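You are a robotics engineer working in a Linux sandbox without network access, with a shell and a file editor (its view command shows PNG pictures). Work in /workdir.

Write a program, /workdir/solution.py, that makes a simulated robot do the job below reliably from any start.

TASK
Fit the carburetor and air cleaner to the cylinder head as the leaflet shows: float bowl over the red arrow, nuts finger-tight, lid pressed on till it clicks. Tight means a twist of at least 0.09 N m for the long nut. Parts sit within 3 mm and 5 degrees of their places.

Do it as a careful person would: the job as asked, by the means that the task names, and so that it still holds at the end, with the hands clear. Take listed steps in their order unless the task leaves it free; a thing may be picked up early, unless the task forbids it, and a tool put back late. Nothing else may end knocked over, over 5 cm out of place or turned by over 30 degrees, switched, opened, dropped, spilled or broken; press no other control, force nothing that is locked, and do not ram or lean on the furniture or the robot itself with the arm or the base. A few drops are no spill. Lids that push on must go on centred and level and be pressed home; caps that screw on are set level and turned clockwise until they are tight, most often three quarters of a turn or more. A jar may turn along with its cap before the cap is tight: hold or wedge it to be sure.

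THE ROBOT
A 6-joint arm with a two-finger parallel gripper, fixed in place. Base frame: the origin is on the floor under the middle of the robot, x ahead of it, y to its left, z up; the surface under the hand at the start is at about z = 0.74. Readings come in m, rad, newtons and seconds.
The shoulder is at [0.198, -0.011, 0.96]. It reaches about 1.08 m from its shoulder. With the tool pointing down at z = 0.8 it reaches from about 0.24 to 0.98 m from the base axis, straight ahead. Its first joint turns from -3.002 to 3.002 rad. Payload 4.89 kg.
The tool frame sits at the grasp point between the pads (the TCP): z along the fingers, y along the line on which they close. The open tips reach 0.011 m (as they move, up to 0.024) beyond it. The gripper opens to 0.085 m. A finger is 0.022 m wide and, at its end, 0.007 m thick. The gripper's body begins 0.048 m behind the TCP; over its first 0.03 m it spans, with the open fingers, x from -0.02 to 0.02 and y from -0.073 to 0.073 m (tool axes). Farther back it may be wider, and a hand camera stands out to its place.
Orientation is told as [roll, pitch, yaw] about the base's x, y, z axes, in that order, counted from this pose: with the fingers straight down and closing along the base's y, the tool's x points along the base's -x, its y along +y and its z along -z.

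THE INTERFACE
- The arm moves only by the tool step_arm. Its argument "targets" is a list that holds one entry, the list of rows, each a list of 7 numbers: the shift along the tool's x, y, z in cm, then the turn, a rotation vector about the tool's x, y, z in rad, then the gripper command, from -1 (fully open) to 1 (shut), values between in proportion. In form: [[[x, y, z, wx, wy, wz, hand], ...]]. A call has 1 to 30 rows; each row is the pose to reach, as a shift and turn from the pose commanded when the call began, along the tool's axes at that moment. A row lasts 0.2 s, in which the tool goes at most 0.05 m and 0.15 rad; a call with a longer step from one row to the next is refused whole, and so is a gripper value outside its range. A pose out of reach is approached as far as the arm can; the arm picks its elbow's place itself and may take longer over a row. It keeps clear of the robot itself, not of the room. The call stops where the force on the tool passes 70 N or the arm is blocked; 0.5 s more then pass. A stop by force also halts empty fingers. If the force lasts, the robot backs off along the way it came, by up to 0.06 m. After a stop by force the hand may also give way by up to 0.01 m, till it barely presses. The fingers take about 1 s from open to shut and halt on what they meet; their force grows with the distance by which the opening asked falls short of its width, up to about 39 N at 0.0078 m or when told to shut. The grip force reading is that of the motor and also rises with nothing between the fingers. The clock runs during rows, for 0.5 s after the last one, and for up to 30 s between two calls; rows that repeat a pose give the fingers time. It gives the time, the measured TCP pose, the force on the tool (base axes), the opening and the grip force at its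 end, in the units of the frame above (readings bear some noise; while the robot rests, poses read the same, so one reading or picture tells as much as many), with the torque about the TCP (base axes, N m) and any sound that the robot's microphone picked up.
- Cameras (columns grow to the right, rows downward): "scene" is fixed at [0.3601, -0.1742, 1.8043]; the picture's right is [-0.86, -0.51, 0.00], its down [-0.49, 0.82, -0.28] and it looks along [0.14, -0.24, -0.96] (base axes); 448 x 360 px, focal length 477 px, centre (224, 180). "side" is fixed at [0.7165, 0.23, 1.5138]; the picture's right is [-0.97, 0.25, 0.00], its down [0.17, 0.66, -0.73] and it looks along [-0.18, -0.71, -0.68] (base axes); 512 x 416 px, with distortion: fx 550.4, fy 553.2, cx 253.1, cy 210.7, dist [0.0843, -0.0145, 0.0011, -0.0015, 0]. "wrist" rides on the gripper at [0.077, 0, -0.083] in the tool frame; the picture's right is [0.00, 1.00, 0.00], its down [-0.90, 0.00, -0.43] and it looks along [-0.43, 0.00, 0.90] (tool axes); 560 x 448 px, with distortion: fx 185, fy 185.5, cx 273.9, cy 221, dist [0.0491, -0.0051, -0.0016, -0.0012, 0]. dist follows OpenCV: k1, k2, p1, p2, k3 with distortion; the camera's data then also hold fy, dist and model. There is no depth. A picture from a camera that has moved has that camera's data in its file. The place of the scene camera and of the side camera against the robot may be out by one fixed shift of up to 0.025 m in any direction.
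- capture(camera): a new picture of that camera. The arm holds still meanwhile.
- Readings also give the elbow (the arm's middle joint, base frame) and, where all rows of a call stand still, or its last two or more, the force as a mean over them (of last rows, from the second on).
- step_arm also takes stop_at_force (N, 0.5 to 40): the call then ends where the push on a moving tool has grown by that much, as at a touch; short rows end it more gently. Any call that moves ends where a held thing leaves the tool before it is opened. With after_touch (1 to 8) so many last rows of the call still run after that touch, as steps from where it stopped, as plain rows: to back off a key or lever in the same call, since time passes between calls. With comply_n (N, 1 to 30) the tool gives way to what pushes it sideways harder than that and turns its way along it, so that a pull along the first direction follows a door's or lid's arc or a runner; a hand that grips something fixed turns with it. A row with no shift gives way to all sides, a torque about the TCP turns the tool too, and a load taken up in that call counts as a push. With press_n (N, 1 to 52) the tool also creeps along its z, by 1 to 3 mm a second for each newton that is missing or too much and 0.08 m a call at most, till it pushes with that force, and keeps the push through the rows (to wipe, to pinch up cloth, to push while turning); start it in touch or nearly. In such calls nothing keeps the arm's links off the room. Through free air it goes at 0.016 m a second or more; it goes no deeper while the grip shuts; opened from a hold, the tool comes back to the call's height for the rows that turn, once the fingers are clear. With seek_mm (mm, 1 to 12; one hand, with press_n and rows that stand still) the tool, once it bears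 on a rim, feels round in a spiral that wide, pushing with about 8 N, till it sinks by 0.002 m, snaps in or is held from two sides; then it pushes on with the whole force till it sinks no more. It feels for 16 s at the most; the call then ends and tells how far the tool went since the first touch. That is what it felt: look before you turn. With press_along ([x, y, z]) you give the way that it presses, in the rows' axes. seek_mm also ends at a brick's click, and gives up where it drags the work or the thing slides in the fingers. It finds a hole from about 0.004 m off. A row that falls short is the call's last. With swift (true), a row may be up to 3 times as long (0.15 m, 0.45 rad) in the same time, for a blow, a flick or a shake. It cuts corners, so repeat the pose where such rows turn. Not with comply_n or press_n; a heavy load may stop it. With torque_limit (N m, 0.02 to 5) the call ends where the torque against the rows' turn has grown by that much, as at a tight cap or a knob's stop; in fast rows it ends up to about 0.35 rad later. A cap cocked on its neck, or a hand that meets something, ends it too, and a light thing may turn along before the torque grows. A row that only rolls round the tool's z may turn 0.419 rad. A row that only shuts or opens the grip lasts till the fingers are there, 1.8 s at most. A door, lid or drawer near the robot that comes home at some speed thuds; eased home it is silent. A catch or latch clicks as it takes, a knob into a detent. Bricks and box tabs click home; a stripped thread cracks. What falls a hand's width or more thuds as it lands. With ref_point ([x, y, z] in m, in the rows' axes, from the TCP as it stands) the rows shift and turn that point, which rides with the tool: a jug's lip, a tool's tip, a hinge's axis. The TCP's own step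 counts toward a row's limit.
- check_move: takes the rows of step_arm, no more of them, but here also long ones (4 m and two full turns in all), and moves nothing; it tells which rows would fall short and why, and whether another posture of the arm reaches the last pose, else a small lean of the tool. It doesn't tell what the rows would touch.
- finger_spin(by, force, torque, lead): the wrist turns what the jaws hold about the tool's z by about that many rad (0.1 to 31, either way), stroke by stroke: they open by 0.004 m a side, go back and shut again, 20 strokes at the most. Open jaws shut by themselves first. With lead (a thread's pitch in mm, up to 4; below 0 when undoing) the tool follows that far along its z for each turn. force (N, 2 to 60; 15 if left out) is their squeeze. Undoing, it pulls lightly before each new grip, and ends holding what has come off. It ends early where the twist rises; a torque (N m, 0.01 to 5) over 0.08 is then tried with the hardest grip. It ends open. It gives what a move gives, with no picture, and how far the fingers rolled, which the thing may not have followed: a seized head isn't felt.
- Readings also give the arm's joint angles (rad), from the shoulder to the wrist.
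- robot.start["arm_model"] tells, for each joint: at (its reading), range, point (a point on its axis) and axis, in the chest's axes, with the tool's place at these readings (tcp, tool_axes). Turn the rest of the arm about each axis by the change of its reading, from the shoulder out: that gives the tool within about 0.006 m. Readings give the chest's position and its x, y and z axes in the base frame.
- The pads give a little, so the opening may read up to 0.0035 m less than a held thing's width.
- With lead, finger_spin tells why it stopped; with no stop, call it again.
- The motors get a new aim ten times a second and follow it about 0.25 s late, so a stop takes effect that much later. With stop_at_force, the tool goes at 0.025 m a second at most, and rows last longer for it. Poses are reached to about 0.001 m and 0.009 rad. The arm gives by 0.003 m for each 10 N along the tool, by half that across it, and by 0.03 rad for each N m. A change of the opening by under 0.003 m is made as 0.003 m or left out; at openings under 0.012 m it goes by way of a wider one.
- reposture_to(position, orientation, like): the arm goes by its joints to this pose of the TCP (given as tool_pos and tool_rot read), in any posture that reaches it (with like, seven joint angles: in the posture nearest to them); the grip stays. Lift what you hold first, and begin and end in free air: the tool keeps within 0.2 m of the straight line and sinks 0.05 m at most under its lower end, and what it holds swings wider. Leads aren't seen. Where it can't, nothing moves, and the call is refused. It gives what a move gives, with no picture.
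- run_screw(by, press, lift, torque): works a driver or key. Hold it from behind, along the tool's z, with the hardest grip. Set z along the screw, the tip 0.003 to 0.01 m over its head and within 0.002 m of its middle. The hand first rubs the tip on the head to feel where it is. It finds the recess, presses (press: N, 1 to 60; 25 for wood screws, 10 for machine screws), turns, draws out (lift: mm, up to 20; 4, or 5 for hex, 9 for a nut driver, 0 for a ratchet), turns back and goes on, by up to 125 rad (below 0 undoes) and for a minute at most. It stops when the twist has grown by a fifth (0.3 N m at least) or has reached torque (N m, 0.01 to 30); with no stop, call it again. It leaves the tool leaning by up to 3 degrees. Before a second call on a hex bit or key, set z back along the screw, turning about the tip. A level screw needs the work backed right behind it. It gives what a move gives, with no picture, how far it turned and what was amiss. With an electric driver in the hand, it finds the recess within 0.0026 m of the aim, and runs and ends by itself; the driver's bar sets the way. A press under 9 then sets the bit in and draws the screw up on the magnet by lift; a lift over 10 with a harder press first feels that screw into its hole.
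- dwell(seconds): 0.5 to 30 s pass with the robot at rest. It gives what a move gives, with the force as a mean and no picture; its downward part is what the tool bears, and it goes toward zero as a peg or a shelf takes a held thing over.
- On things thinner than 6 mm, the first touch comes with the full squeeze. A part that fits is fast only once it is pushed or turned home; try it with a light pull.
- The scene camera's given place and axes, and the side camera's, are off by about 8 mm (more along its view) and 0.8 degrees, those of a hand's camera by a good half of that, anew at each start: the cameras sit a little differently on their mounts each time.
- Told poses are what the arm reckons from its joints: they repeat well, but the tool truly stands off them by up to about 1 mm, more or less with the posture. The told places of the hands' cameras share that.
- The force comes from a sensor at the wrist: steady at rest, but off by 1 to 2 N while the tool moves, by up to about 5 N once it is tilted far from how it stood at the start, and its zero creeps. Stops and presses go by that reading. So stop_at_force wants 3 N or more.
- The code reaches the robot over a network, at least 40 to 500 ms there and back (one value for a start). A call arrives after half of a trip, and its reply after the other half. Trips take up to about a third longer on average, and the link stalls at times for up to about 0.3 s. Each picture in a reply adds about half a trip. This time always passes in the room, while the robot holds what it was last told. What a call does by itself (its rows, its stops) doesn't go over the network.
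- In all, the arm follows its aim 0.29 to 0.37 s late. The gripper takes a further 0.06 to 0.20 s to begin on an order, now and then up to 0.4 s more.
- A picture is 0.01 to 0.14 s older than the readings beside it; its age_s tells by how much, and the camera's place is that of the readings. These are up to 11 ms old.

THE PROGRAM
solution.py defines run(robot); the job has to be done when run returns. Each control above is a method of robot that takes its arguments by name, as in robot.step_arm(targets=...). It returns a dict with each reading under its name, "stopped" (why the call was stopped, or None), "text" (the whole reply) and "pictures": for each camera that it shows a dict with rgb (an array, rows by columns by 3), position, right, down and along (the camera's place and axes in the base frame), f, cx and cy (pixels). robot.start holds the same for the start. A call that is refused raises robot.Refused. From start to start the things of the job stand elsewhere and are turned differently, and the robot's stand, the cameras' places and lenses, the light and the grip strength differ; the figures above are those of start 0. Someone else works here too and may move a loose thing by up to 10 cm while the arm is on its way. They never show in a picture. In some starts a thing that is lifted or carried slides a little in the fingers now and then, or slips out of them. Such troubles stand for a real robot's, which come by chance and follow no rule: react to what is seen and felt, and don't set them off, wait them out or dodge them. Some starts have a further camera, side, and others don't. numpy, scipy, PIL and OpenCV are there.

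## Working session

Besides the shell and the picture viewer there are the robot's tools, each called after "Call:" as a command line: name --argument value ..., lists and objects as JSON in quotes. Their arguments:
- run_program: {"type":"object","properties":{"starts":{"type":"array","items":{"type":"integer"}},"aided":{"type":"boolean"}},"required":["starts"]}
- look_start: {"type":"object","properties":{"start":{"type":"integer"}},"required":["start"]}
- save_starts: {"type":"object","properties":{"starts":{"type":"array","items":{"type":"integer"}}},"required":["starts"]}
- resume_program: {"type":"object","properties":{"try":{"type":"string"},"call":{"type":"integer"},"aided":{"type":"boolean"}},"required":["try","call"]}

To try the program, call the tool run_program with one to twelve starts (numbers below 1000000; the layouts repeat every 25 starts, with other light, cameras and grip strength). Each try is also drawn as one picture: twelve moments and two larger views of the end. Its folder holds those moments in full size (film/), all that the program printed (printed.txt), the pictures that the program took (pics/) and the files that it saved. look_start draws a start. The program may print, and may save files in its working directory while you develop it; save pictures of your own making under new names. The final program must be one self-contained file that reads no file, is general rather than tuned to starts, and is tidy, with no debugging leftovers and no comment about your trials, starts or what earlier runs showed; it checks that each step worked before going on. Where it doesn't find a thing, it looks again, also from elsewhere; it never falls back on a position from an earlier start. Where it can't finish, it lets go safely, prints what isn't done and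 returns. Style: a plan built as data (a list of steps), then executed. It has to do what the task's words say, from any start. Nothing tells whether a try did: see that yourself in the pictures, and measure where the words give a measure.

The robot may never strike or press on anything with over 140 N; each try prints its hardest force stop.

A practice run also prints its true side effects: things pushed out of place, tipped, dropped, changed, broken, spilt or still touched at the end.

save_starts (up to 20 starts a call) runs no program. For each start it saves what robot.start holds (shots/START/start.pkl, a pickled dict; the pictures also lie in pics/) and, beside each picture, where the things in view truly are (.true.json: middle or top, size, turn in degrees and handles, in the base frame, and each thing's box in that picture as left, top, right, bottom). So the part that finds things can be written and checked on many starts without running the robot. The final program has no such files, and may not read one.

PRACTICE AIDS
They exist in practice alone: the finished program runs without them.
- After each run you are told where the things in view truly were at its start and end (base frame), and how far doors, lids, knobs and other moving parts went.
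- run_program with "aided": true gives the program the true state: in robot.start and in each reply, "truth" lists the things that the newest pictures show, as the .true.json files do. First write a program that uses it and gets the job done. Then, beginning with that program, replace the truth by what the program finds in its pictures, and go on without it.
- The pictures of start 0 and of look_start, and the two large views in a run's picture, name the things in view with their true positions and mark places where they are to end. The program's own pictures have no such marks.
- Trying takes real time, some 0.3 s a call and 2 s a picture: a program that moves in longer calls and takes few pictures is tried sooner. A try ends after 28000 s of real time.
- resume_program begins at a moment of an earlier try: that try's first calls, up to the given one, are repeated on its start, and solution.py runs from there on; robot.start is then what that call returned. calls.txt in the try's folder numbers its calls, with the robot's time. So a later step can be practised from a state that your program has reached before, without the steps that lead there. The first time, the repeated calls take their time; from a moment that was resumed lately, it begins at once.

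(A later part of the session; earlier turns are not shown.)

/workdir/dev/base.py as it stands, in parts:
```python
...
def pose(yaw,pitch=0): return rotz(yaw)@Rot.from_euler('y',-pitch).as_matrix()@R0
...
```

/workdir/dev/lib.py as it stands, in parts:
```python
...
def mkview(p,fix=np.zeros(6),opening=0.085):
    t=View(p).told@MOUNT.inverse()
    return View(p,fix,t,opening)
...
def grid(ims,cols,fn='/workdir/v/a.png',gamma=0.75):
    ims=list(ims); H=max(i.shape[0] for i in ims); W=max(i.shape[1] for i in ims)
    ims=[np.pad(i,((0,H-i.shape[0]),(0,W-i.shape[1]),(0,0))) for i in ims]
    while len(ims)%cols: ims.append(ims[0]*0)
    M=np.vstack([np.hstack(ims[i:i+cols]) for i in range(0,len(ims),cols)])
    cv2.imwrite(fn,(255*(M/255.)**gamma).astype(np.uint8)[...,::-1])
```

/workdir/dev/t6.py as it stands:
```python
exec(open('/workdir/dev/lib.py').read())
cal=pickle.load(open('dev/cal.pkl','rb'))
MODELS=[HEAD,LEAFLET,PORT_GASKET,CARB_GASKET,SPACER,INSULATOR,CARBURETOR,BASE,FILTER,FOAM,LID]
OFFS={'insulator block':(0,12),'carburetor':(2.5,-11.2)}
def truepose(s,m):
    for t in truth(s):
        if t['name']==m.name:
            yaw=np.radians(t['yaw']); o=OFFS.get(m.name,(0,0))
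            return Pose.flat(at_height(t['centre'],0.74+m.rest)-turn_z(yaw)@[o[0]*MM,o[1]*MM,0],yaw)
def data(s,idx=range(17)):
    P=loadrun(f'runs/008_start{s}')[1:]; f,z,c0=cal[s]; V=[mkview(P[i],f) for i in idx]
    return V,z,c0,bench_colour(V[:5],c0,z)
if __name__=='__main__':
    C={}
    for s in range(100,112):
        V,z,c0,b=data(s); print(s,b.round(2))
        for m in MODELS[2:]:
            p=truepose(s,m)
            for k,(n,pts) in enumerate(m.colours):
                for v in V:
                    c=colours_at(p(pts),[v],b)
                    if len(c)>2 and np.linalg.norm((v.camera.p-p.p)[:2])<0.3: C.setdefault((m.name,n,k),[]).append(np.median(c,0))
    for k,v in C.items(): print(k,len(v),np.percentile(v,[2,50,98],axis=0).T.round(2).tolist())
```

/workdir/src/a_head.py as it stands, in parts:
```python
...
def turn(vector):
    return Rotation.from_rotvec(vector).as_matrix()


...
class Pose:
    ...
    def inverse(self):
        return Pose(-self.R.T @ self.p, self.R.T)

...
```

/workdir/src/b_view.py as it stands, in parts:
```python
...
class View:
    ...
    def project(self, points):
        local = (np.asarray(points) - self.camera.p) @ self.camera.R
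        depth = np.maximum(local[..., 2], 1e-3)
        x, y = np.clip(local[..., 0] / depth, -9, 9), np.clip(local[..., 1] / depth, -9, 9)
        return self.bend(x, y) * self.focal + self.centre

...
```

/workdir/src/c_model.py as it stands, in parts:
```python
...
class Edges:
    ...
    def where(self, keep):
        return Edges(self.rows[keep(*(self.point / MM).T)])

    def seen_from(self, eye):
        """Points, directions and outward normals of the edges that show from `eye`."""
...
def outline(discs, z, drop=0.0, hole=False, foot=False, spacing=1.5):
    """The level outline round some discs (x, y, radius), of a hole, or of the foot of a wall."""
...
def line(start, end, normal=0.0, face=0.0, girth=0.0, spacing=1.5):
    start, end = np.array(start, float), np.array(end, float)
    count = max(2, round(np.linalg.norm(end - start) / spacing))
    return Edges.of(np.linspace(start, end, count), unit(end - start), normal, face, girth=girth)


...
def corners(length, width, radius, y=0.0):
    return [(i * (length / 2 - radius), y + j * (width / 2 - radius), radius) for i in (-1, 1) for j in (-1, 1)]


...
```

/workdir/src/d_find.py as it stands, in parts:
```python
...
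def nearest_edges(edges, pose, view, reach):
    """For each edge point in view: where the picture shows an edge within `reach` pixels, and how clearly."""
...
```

View /workdir/v/a.png

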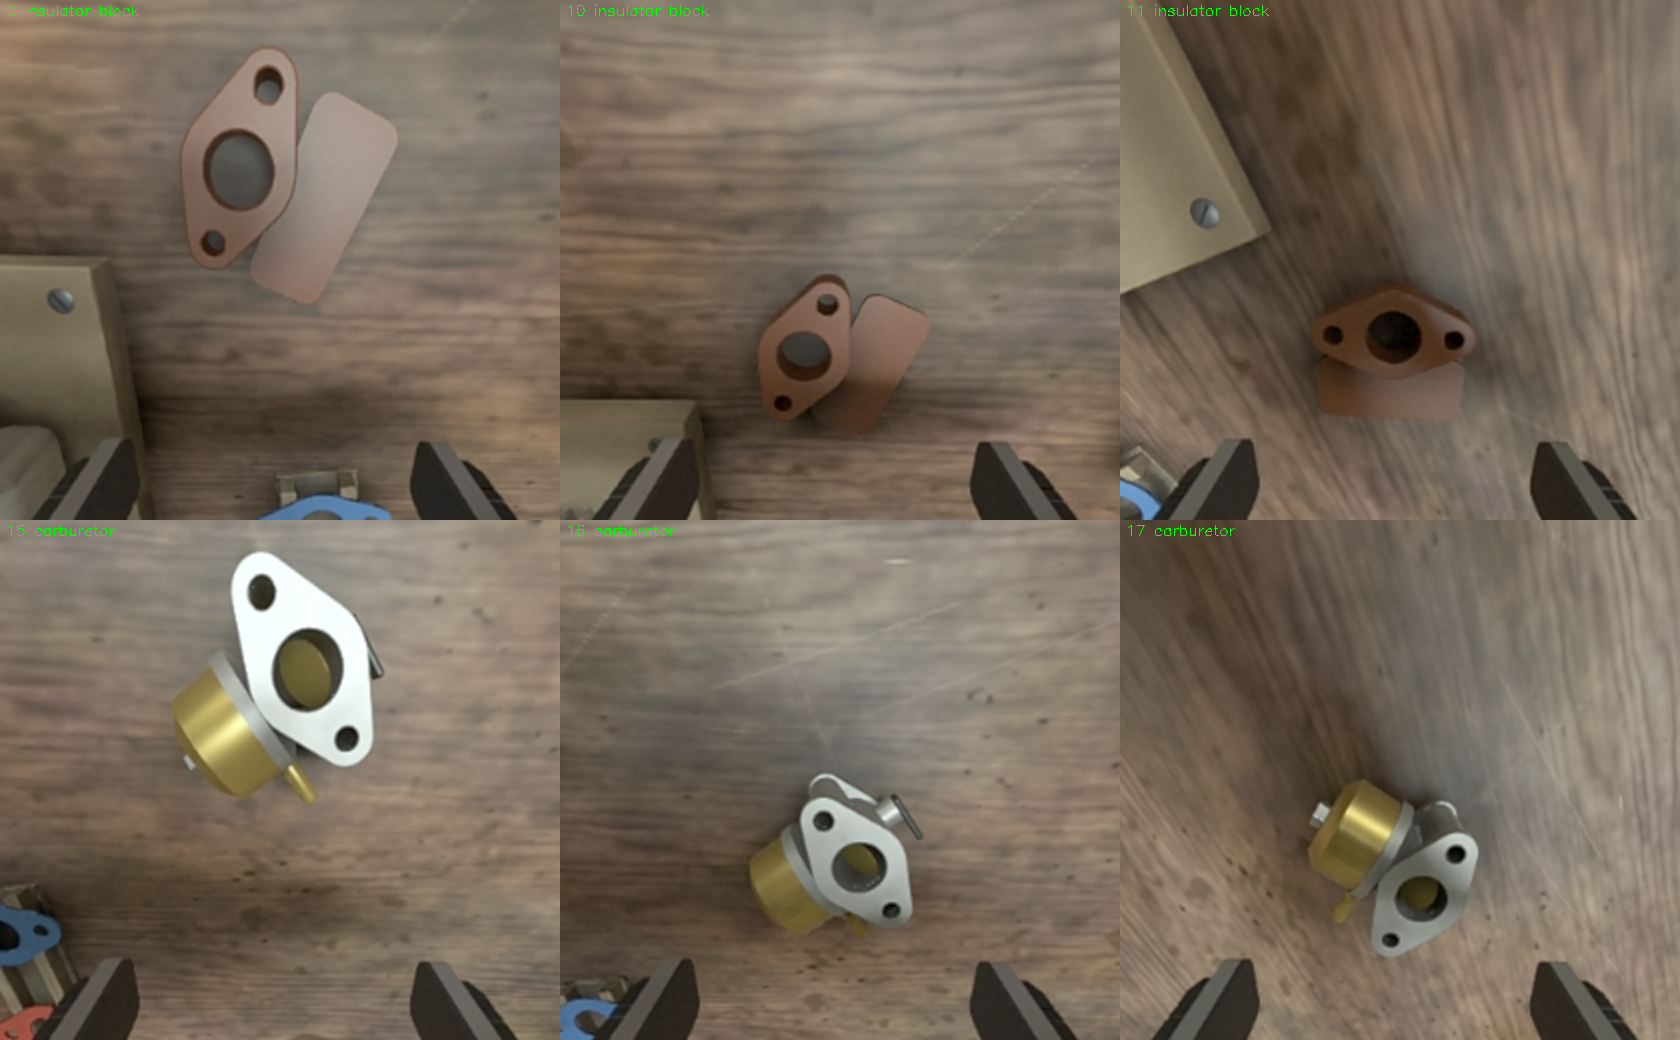

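```bash
cd /workdir && cat > dev/dims.py <<'E'
exec(open('/workdir/dev/t6.py').read().split("if __name__")[0])
FIX16=np.array([-1.46,-2.26,3.25,-1.19,-7.5,-7.35])*1e-3
def logviews(fn,fix):
    L=pickle.load(open(fn,'rb')); return [mkview(l['pic'],fix,l['grip']) if 'dist' in l['pic'] else None for l in L]
def fitdims(build,p0,pose,views,reaches=(4,3,2,2,1.5,1.5,1.5),slack=LYING,sig=2.0):
    names=list(p0); P=np.array([p0[k] for k in names],float); n=len(P)
    sl=np.r_[slack,0.3,[sig]*n]; x=np.zeros(7+n)
    mk=lambda x:(build(**dict(zip(names,P+x[7:]))),Pose(pose.p+x[:3],turn(x[3:6])@pose.R))
    for reach in reaches:
        E,T=mk(x); F=[]
        for v in views:
            pts,pix,ac,cl=nearest_edges(E,T,v,reach)
            eye=T.inverse()(v.camera.p)
            allp=E.seen_from(eye)[0]
            idx=np.array([np.argmin(np.abs(allp-q).sum(1)) for q in pts],int)
            F.append((v,eye,idx,pix,ac,cl,len(allp)))
        def gaps(x):
            E2,T2=mk(x); o=[]
            for v,eye,idx,pix,ac,cl,m in F:
                a=E2.seen_from(eye)[0]
                if len(a)!=m: return None
                o.append(np.sum((v.project(T2(a[idx]))-pix)*ac,1)+x[6] if len(idx) else np.zeros(0))
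            return np.concatenate(o)
        cl=np.concatenate([f[5] for f in F]); g=gaps(x); J=[]
        for k in range(7+n):
            h=np.zeros(7+n); h[k]=1e-6 if k<6 else 1e-3
            g2=gaps(x+h)
            if g2 is None: h=-h; g2=gaps(x+h)
            J.append((g2-g)/h[k]*sl[k])
        J=np.array(J).T; w=cl/(1+(g/(0.3*reach))**2)**2
        H=J.T@(J*w[:,None])+np.eye(7+n)
        x+=sl*np.linalg.solve(H,-J.T@(g*w)-x/sl)
    sd=np.sqrt(np.diag(np.linalg.inv(H)))*sl*0.3
    E,T=mk(x)
    print({k:f'{v:.2f}±{s:.2f}' for k,v,s in zip(names,P+x[7:],sd[7:])},'blur %.2f'%x[6],'share %.2f'%np.mean(cl*(np.abs(g)<.8)),T.p,np.degrees(T.yaw).round(2))
    return E,T
def overlay(E,T,v,size=140,sc=3,centre=None):
    pts=E.seen_from(T.inverse()(v.camera.p))[0]; px=v.project(T(pts))
    c=np.round(px.mean(0) if centre is None else v.project(centre)).astype(int)
    im=np.pad(v.rgb,((300,300),(300,300),(0,0)))[c[1]+300-size//2:c[1]+300+size//2,c[0]+300-size//2:c[0]+300+size//2]
    im=cv2.resize(im,None,fx=sc,fy=sc,interpolation=cv2.INTER_CUBIC)
    for q in px:
        u=((q-c+size//2+0.5)*sc-0.5).round().astype(int)
        if 0<=u[0]<im.shape[1] and 0<=u[1]<im.shape[0]: im[u[1],u[0]]=(0,255,0); im[min(u[1]+1,im.shape[0]-1),u[0]]=(0,255,0)
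    return im
E
cat > dev/t8.py <<'E'
exec(open('/workdir/dev/dims.py').read())
V=logviews('runs/005_start16/log.pkl',FIX16)
ims=[]
def dia(R,r,sx=21.5): return [(0,0,R),(sx,0,r),(-sx,0,r)]
def hl(z,d,rb,rh,sx=21.5): return outline([(0,0,rb)],z,d,hole=True)+outline([(sx,0,rh)],z,d,hole=True,spacing=1.)+outline([(-sx,0,rh)],z,d,hole=True,spacing=1.)
def flat(R,r,rb,rh,sx,z): return outline(dia(R,r,sx),z)+hl(z,0,rb,rh,sx)
for m,idx,z in((PORT_GASKET,(6,7,8),1.5),(CARB_GASKET,(12,13,14),1.5),(SPACER,(18,19,20),4),(INSULATOR,(9,10,11),14),(CARBURETOR,(15,16,17),52)):
    print(m.name)
    vs=[V[i] for i in idx]
    E,T=fitdims(flat,dict(R=17,r=8.5,rb=10,rh=3.65,sx=21.5,z=z),truepose(16,m),vs)
    ims+=[overlay(E,T,v) for v in vs[:2]]
grid(ims,4)
E
python3 dev/t8.py
```

```text
port gasket
{'R': '18.19±0.04', 'r': '9.25±0.05', 'rb': '10.04±0.05', 'rh': '3.57±0.04', 'sx': '21.45±0.03', 'z': '2.04±0.15'} blur 0.11 share 0.94 [0.6057 0.5572 0.754 ] -82.37
carburetor gasket
{'R': '18.12±0.04', 'r': '9.16±0.05', 'rb': '10.09±0.04', 'rh': '3.65±0.04', 'sx': '21.46±0.03', 'z': '1.97±0.15'} blur 0.15 share 0.91 [0.6701 0.5661 0.754 ] -82.22
spacer plate
{'R': '16.87±0.11', 'r': '7.85±0.11', 'rb': '9.83±0.10', 'rh': '3.35±0.10', 'sx': '21.48±0.06', 'z': '4.04±0.21'} blur 0.14 share 0.97 [0.7344 0.5749 0.754 ] -82.2
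insulator block
{'R': '16.67±0.06', 'r': '7.72±0.06', 'rb': '10.11±0.05', 'rh': '3.65±0.05', 'sx': '21.59±0.04', 'z': '14.28±0.16'} blur 0.05 share 0.76 [0.4646 0.5247 0.74  ] -23.74
carburetor
{'R': '16.82±0.04', 'r': '7.77±0.04', 'rb': '10.05±0.04', 'rh': '3.57±0.04', 'sx': '21.58±0.03', 'z': '52.01±0.15'} blur 0.20 share 0.97 [0.4916 0.7032 0.74  ] 36.51
```

View /workdir/v/a.png

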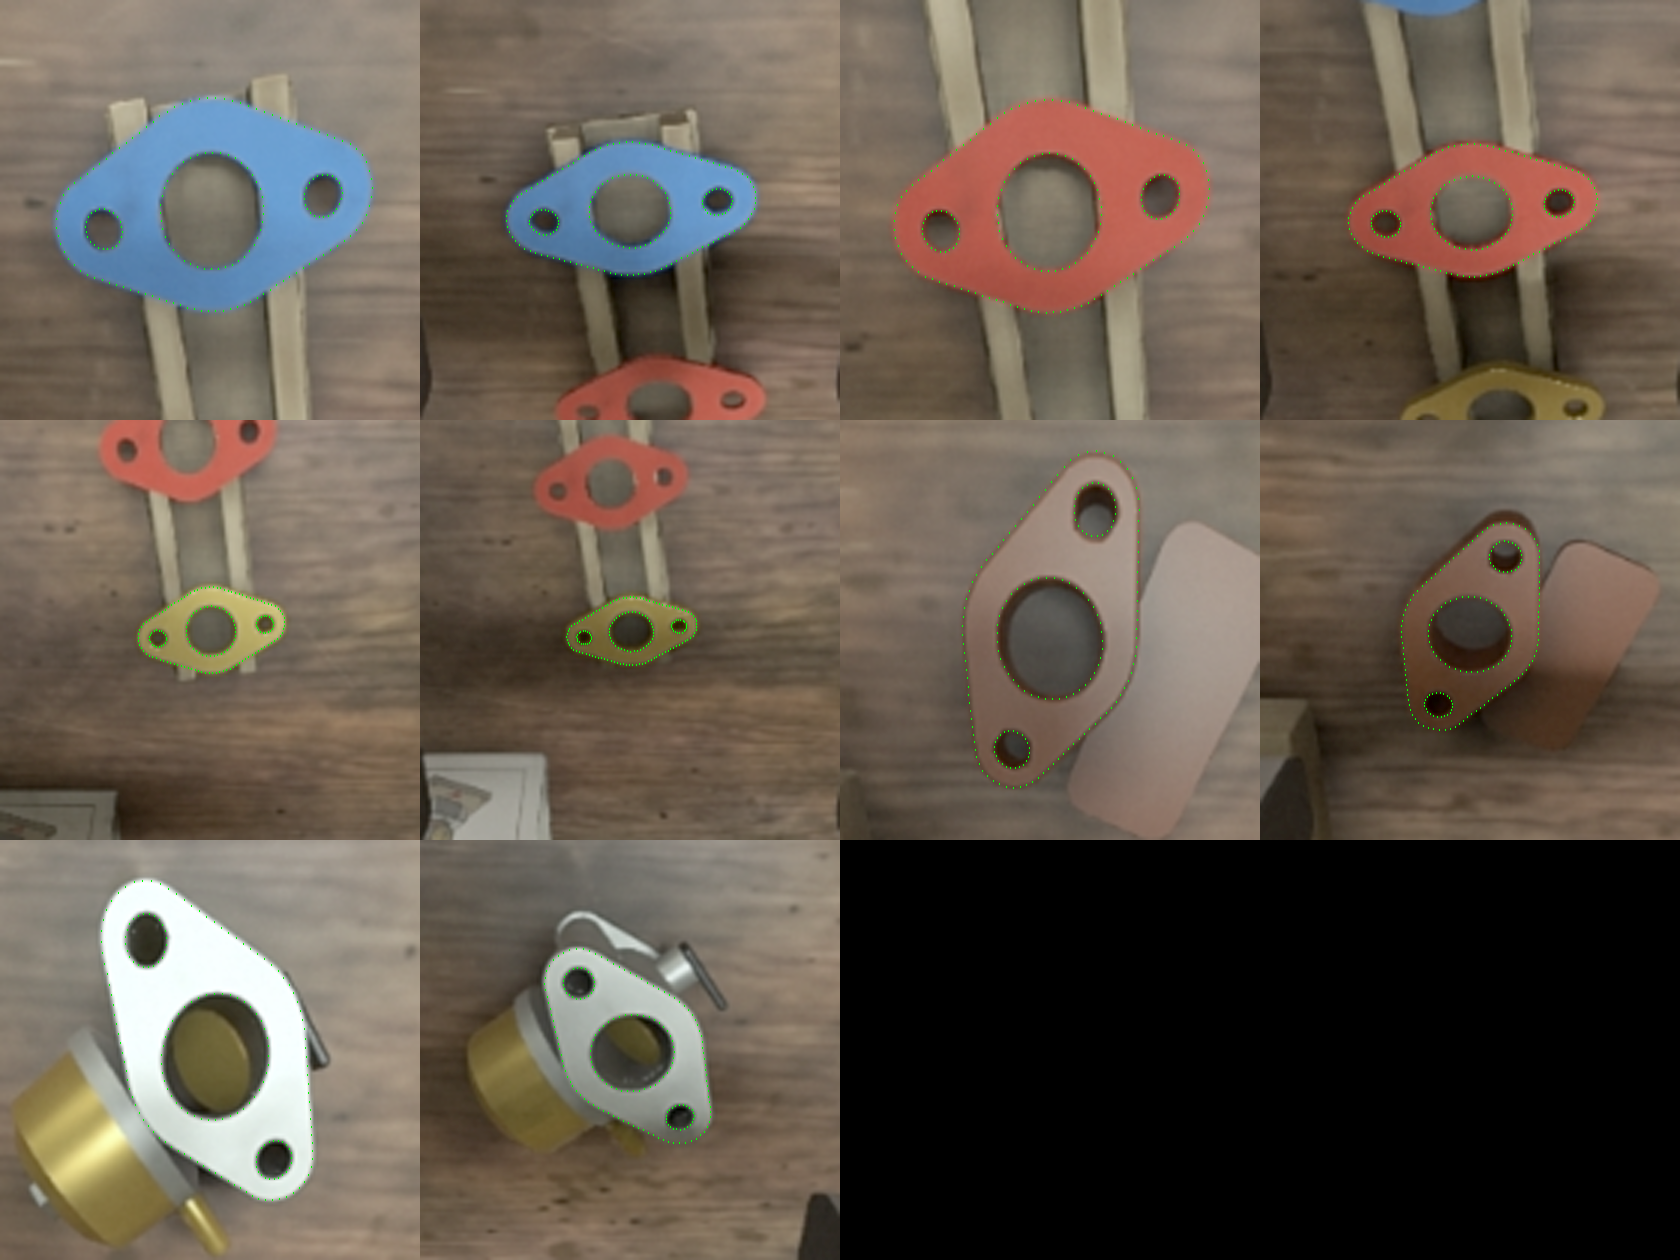

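```bash
cd /workdir && cat > dev/t8.py <<'E'
exec(open('/workdir/dev/dims.py').read())
V=logviews('runs/005_start16/log.pkl',FIX16)
ims=[]
def hl(z,d,rb,rh,sx=21.5): return outline([(0,0,rb)],z,d,hole=True)+outline([(sx,0,rh)],z,d,hole=True,spacing=1.)+outline([(-sx,0,rh)],z,d,hole=True,spacing=1.)
def base(L,W,r,z,zf,rb,rh): return outline(corners(L,W,r),z)+hl(zf,0,rb,rh)
def obl(L,W,r,z): return outline(corners(L,W,r),z)
for m,idx,b,p in((BASE,(21,22,23),base,dict(L=124,W=60,r=14,z=8,zf=2.5,rb=10,rh=3.6)),(FILTER,(24,25,26),obl,dict(L=109,W=45,r=8,z=28)),(FOAM,(27,28,29),obl,dict(L=108,W=44,r=8,z=9)),(LID,(36,37,38),obl,dict(L=124,W=60,r=14,z=41))):
    print(m.name)
    vs=[V[i] for i in idx]
    E,T=fitdims(b,p,truepose(16,m),vs)
    ims+=[overlay(E,T,v,260,2) for v in vs]
grid(ims,3)
E
python3 dev/t8.py
```

```text
air cleaner base
{'L': '123.48±0.18', 'W': '58.81±0.16', 'r': '13.48±0.17', 'z': '4.15±0.19', 'zf': '4.42±0.19', 'rb': '9.96±0.09', 'rh': '3.32±0.09'} blur -0.13 share 0.74 [0.5221 0.2493 0.7399] 130.48
pleated filter
{'L': '109.69±0.16', 'W': '45.40±0.16', 'r': '9.47±0.15', 'z': '27.62±0.19'} blur 0.14 share 0.94 [0.7481 0.3235 0.74  ] -60.33
foam pad
{'L': '108.09±0.17', 'W': '44.23±0.15', 'r': '9.49±0.15', 'z': '9.10±0.18'} blur 0.08 share 0.98 [ 0.5803 -0.0818  0.74  ] 47.08
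air cleaner lid
{'L': '124.58±0.18', 'W': '60.06±0.16', 'r': '14.73±0.15', 'z': '42.70±0.19'} blur -0.05 share 0.83 [0.7305 0.0291 0.7401] 3.63
```

View /workdir/v/a.png

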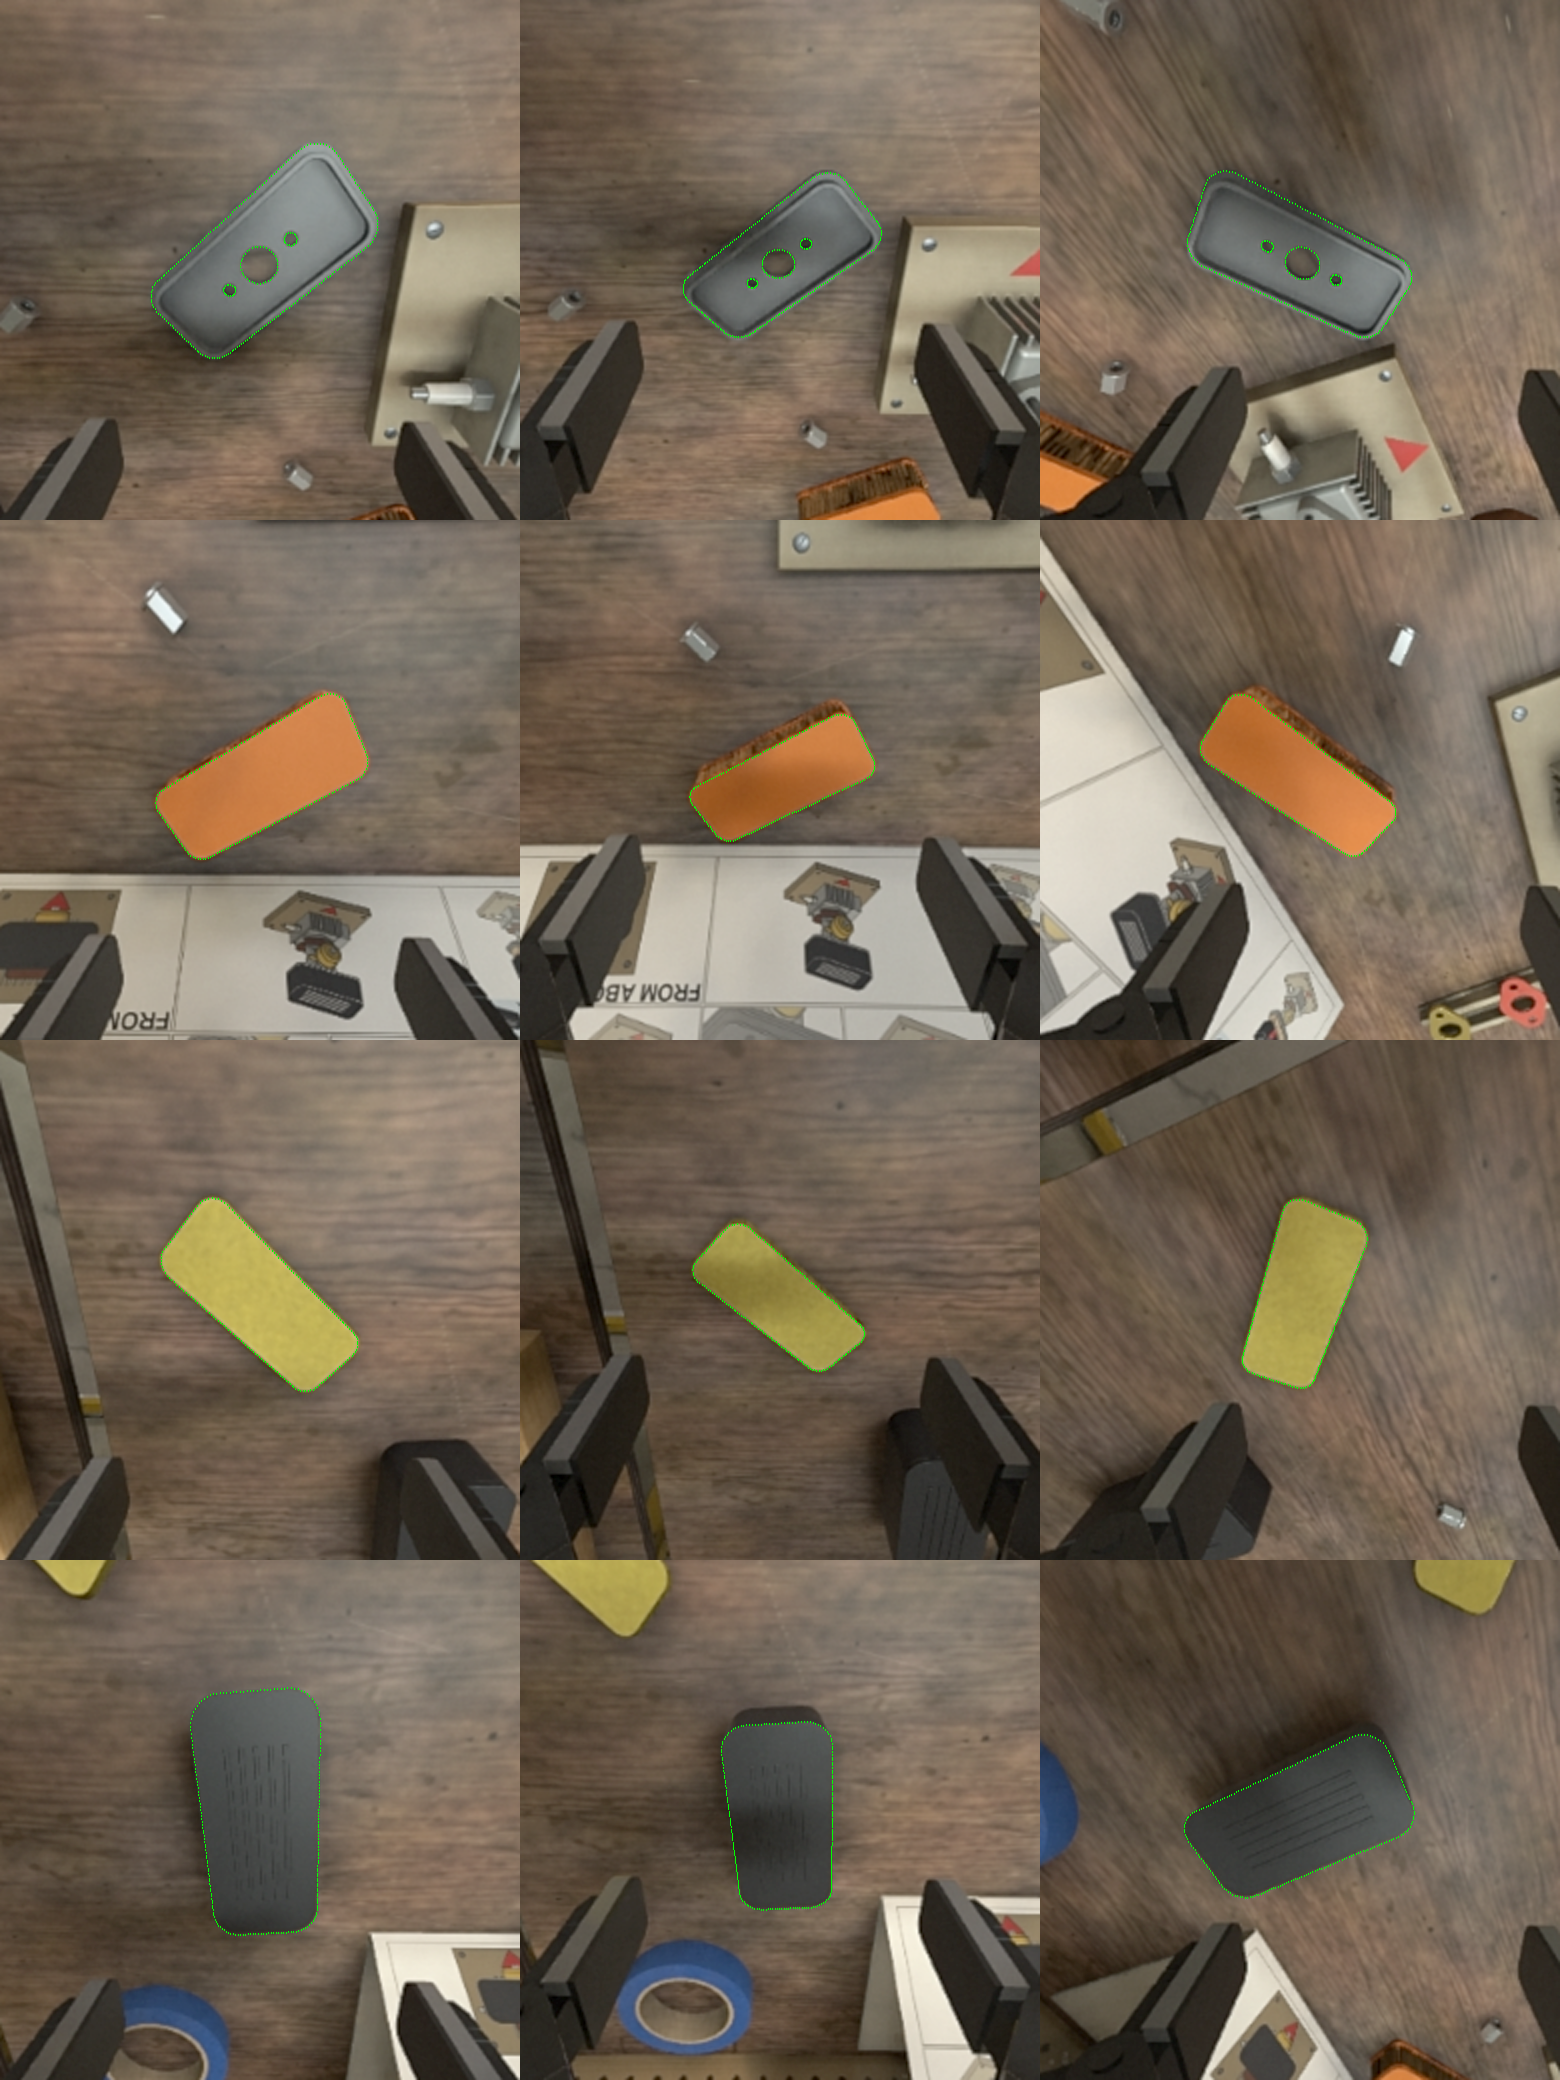

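```bash
cd /workdir && cat > dev/t8.py <<'E'
exec(open('/workdir/dev/dims.py').read())
V=logviews('runs/005_start16/log.pkl',FIX16)[:6]; V2=logviews('runs/006_start16/log.pkl',FIX16)[:5]
def head(L,y0,y1,zp,ya,yb,wa,zt,zport,rb,rs,sx,scx,scy0,scy1,rsc):
    E=line((-L/2+3,y0,zp),(L/2-3,y0,zp),(0,-1,0))+line((-L/2+3,y1,zp),(L/2-3,y1,zp),(0,1,0))+line((-L/2,y0+3,zp),(-L/2,y1-3,zp),(-1,0,0))+line((L/2,y0+3,zp),(L/2,y1-3,zp),(1,0,0))
    E=E+outline([(0,ya,0.1),(-wa,yb,0.1),(wa,yb,0.1)],zp)+outline([(0,0,rb)],zport,hole=True,spacing=1)
    for x in (-sx,sx):
        E=E+rod((x,0,70),(x,0,148),rs)+outline([(x,0,2.6)],zt,spacing=0.7)
    for x in (-scx,scx):
        for y in (scy0,scy1): E=E+outline([(x,y,rsc)],zp+0.5)
    return E
E,T=fitdims(head,dict(L=154,y0=-75.3,y1=66.7,zp=18,ya=-72.5,yb=-46.3,wa=18.5,zt=152,zport=61,rb=10,rs=3,sx=21.5,scx=67,scy0=-64.8,scy1=56.5,rsc=3.5),Pose.flat((0.567,0.4,0.74),-np.pi/2),V+V2,reaches=(5,4,3,3,2,2,1.5,1.5,1.5))
grid([overlay(E,T,v,180,3,T([0,0,0.1])) for v in (V[0],V[2],V[5],V2[0],V2[1],V2[2])],3)
E
python3 dev/t8.py
```

```text
{'L': '155.47±0.03', 'y0': '-76.09±0.03', 'y1': '67.32±0.04', 'zp': '17.70±0.14', 'ya': '-73.35±0.08', 'yb': '-46.22±0.04', 'wa': '18.67±0.05', 'zt': '151.91±0.14', 'zport': '64.04±0.14', 'rb': '9.75±0.02', 'rs': '2.80±0.01', 'sx': '21.50±0.01', 'scx': '67.20±0.03', 'scy0': '-64.75±0.04', 'scy1': '57.05±0.05', 'rsc': '4.03±0.02'} blur -0.02 share 0.86 [0.567  0.3997 0.7402] -90.08
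```

View /workdir/v/a.png

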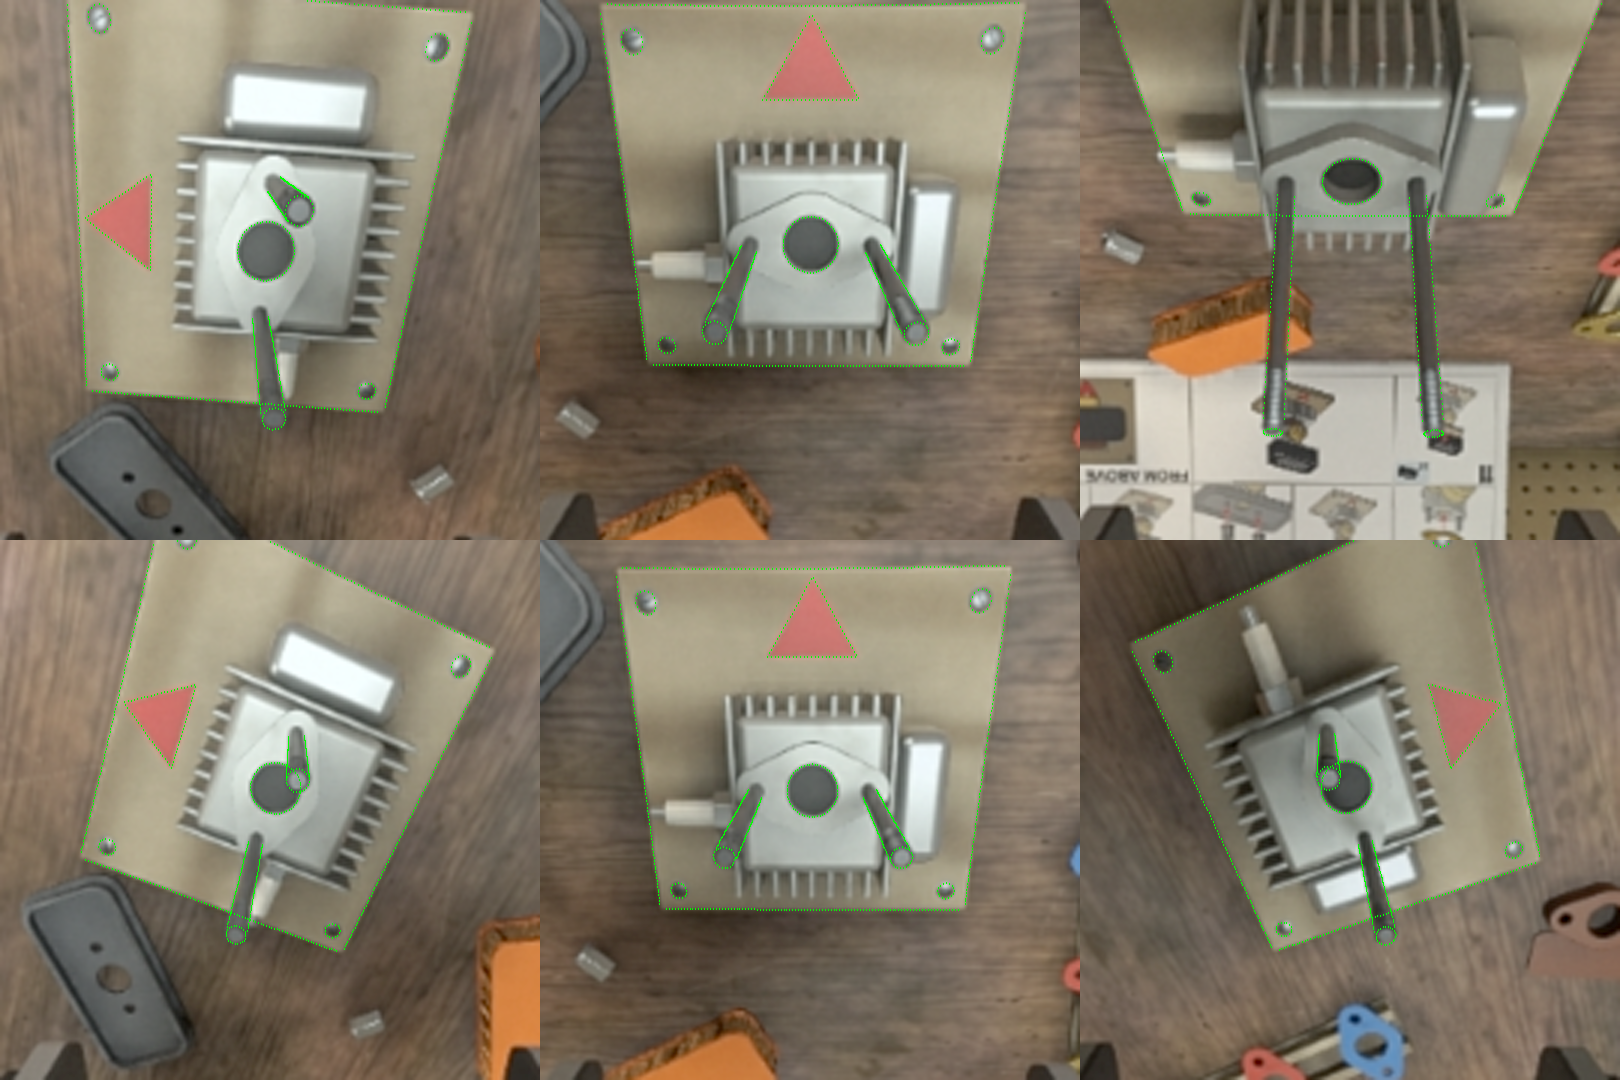

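```bash
cd /workdir && python3 - <<'E'
import pickle,numpy as np
np.set_printoptions(precision=4,suppress=True,linewidth=200)
for s in (0,5,11,17,24):
    d=pickle.load(open(f'shots/{s}/start.pkl','rb'))
    if s==0: print(d.keys()); print(d['arm_model'])
    print(s,d['chest position'],d['tool_pos'],d['joint angles'],d['arm_model']['joints'][0]['point'] if 'joints' in d['arm_model'] else '')
E
cat > dev/t8.py <<'E'
exec(open('/workdir/dev/dims.py').read())
V=logviews('runs/005_start16/log.pkl',FIX16)
def hl(z,d,rb=10,rh=3.6,sx=21.5): return outline([(0,0,rb)],z,d,hole=True)+outline([(sx,0,rh)],z,d,hole=True,spacing=1.)+outline([(-sx,0,rh)],z,d,hole=True,spacing=1.)
dia=[(0,0,16.9),(21.5,0,7.9),(-21.5,0,7.9)]
def ins(L,y1,r,z): return outline(dia,14)+hl(14,0)+outline(corners(L,40,r,y=y1-20),z).where(lambda x,y,z:y>22)
E,T=fitdims(ins,dict(L=60,y1=40.5,r=5,z=2),truepose(16,INSULATOR),V[9:12])
ims=[overlay(E,T,v,160,3) for v in V[9:12]]
def carb(r,zb,xb): return outline(dia,52)+hl(52,0)+rod((xb,-25,zb),(xb,-39,zb),r)
E,T=fitdims(carb,dict(r=21,zb=26,xb=0),truepose(16,CARBURETOR),V[15:18],sig=4)
ims+=[overlay(E,T,v,160,3) for v in V[15:18]]
grid(ims,3)
E
python3 dev/t8.py
```

```text
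dict_keys(['stopped', 'text', 'time_s', 'tool_pos', 'tool_rot', 'contact_force', 'ft_torque', 'grip_width', 'finger_force', 'joint angles', 'elbow', 'chest position', 'chest axes', 'pictures', 'arm_model'])
{'at': [-1.64759, 0.17174, 0.0, 1.58912, 1.76016, 1.57097, -1.64742], 'range': [[-2.96706, 2.96706], [-1.65806, 1.95477], [0.0, 0.0], [0.03491, 2.86234], [-1.15192, 4.76475], [-2.96706, 2.96706], [-3.05433, 3.05433]], 'point': [[0.06, 0.0, 0.0], [0.1976, -0.0106, 0.0], [0.1976, -0.0106, 0.0], [0.0614, -0.073, 0.4187], [0.0319, -0.4568, 0.3447], [0.1585, -0.4665, 0.3447], [0.1509, -0.5661, 0.2446]], 'axis': [[0.0, 0.0, 1.0], [0.9971, -0.0766, 0.0], [0.0, 0.0, 0.0], [0.9971, -0.0766, 0.0], [-0.9971, 0.0766, 0.0], [0.0766, 0.9971, 0.0006], [-0.0002, 0.0007, -1.0]], 'slides': [False, False, False, False, False, False, False], 'tcp': [0.1508, -0.5661, 0.1026], 'tool_axes': [[-1.0, 0.0002, 0.0002], [0.0002, 1.0, 0.0007], [-0.0002, 0.0007, -1.0]]}
0 [0.0001, -0.0, 0.96] [0.1507, -0.5662, 1.0626] [-1.648, 0.171, 0.0, 1.588, 1.761, 1.571, -1.648] 
5 [0.0001, -0.0001, 0.96] [0.5231, 0.2013, 1.0796] [0.141, 0.0, 0.0, 1.733, 1.733, 1.571, 0.143] 
11 [-0.0001, 0.0, 0.9601] [0.2498, 0.5355, 1.0942] [0.991, 0.148, 0.0, 1.536, 1.684, 1.571, 0.991] 
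17 [0.0001, -0.0002, 0.9601] [0.273, -0.4895, 1.1529] [-1.414, 0.059, 0.0, 1.484, 1.543, 1.571, -1.414] 
24 [0.0002, -0.0, 0.9602] [0.4655, 0.2388, 1.051] [0.244, -0.072, 0.0, 1.876, 1.806, 1.571, 0.243] 
{'L': '59.55±0.10', 'y1': '40.90±0.06', 'r': '5.54±0.22', 'z': '3.50±0.15'} blur -0.12 share 0.74 [0.4647 0.5247 0.7401] -23.79
{'r': '21.21±0.06', 'zb': '25.91±0.24', 'xb': '0.13±0.07'} blur 0.12 share 0.96 [0.4916 0.7032 0.7399] 36.52
```

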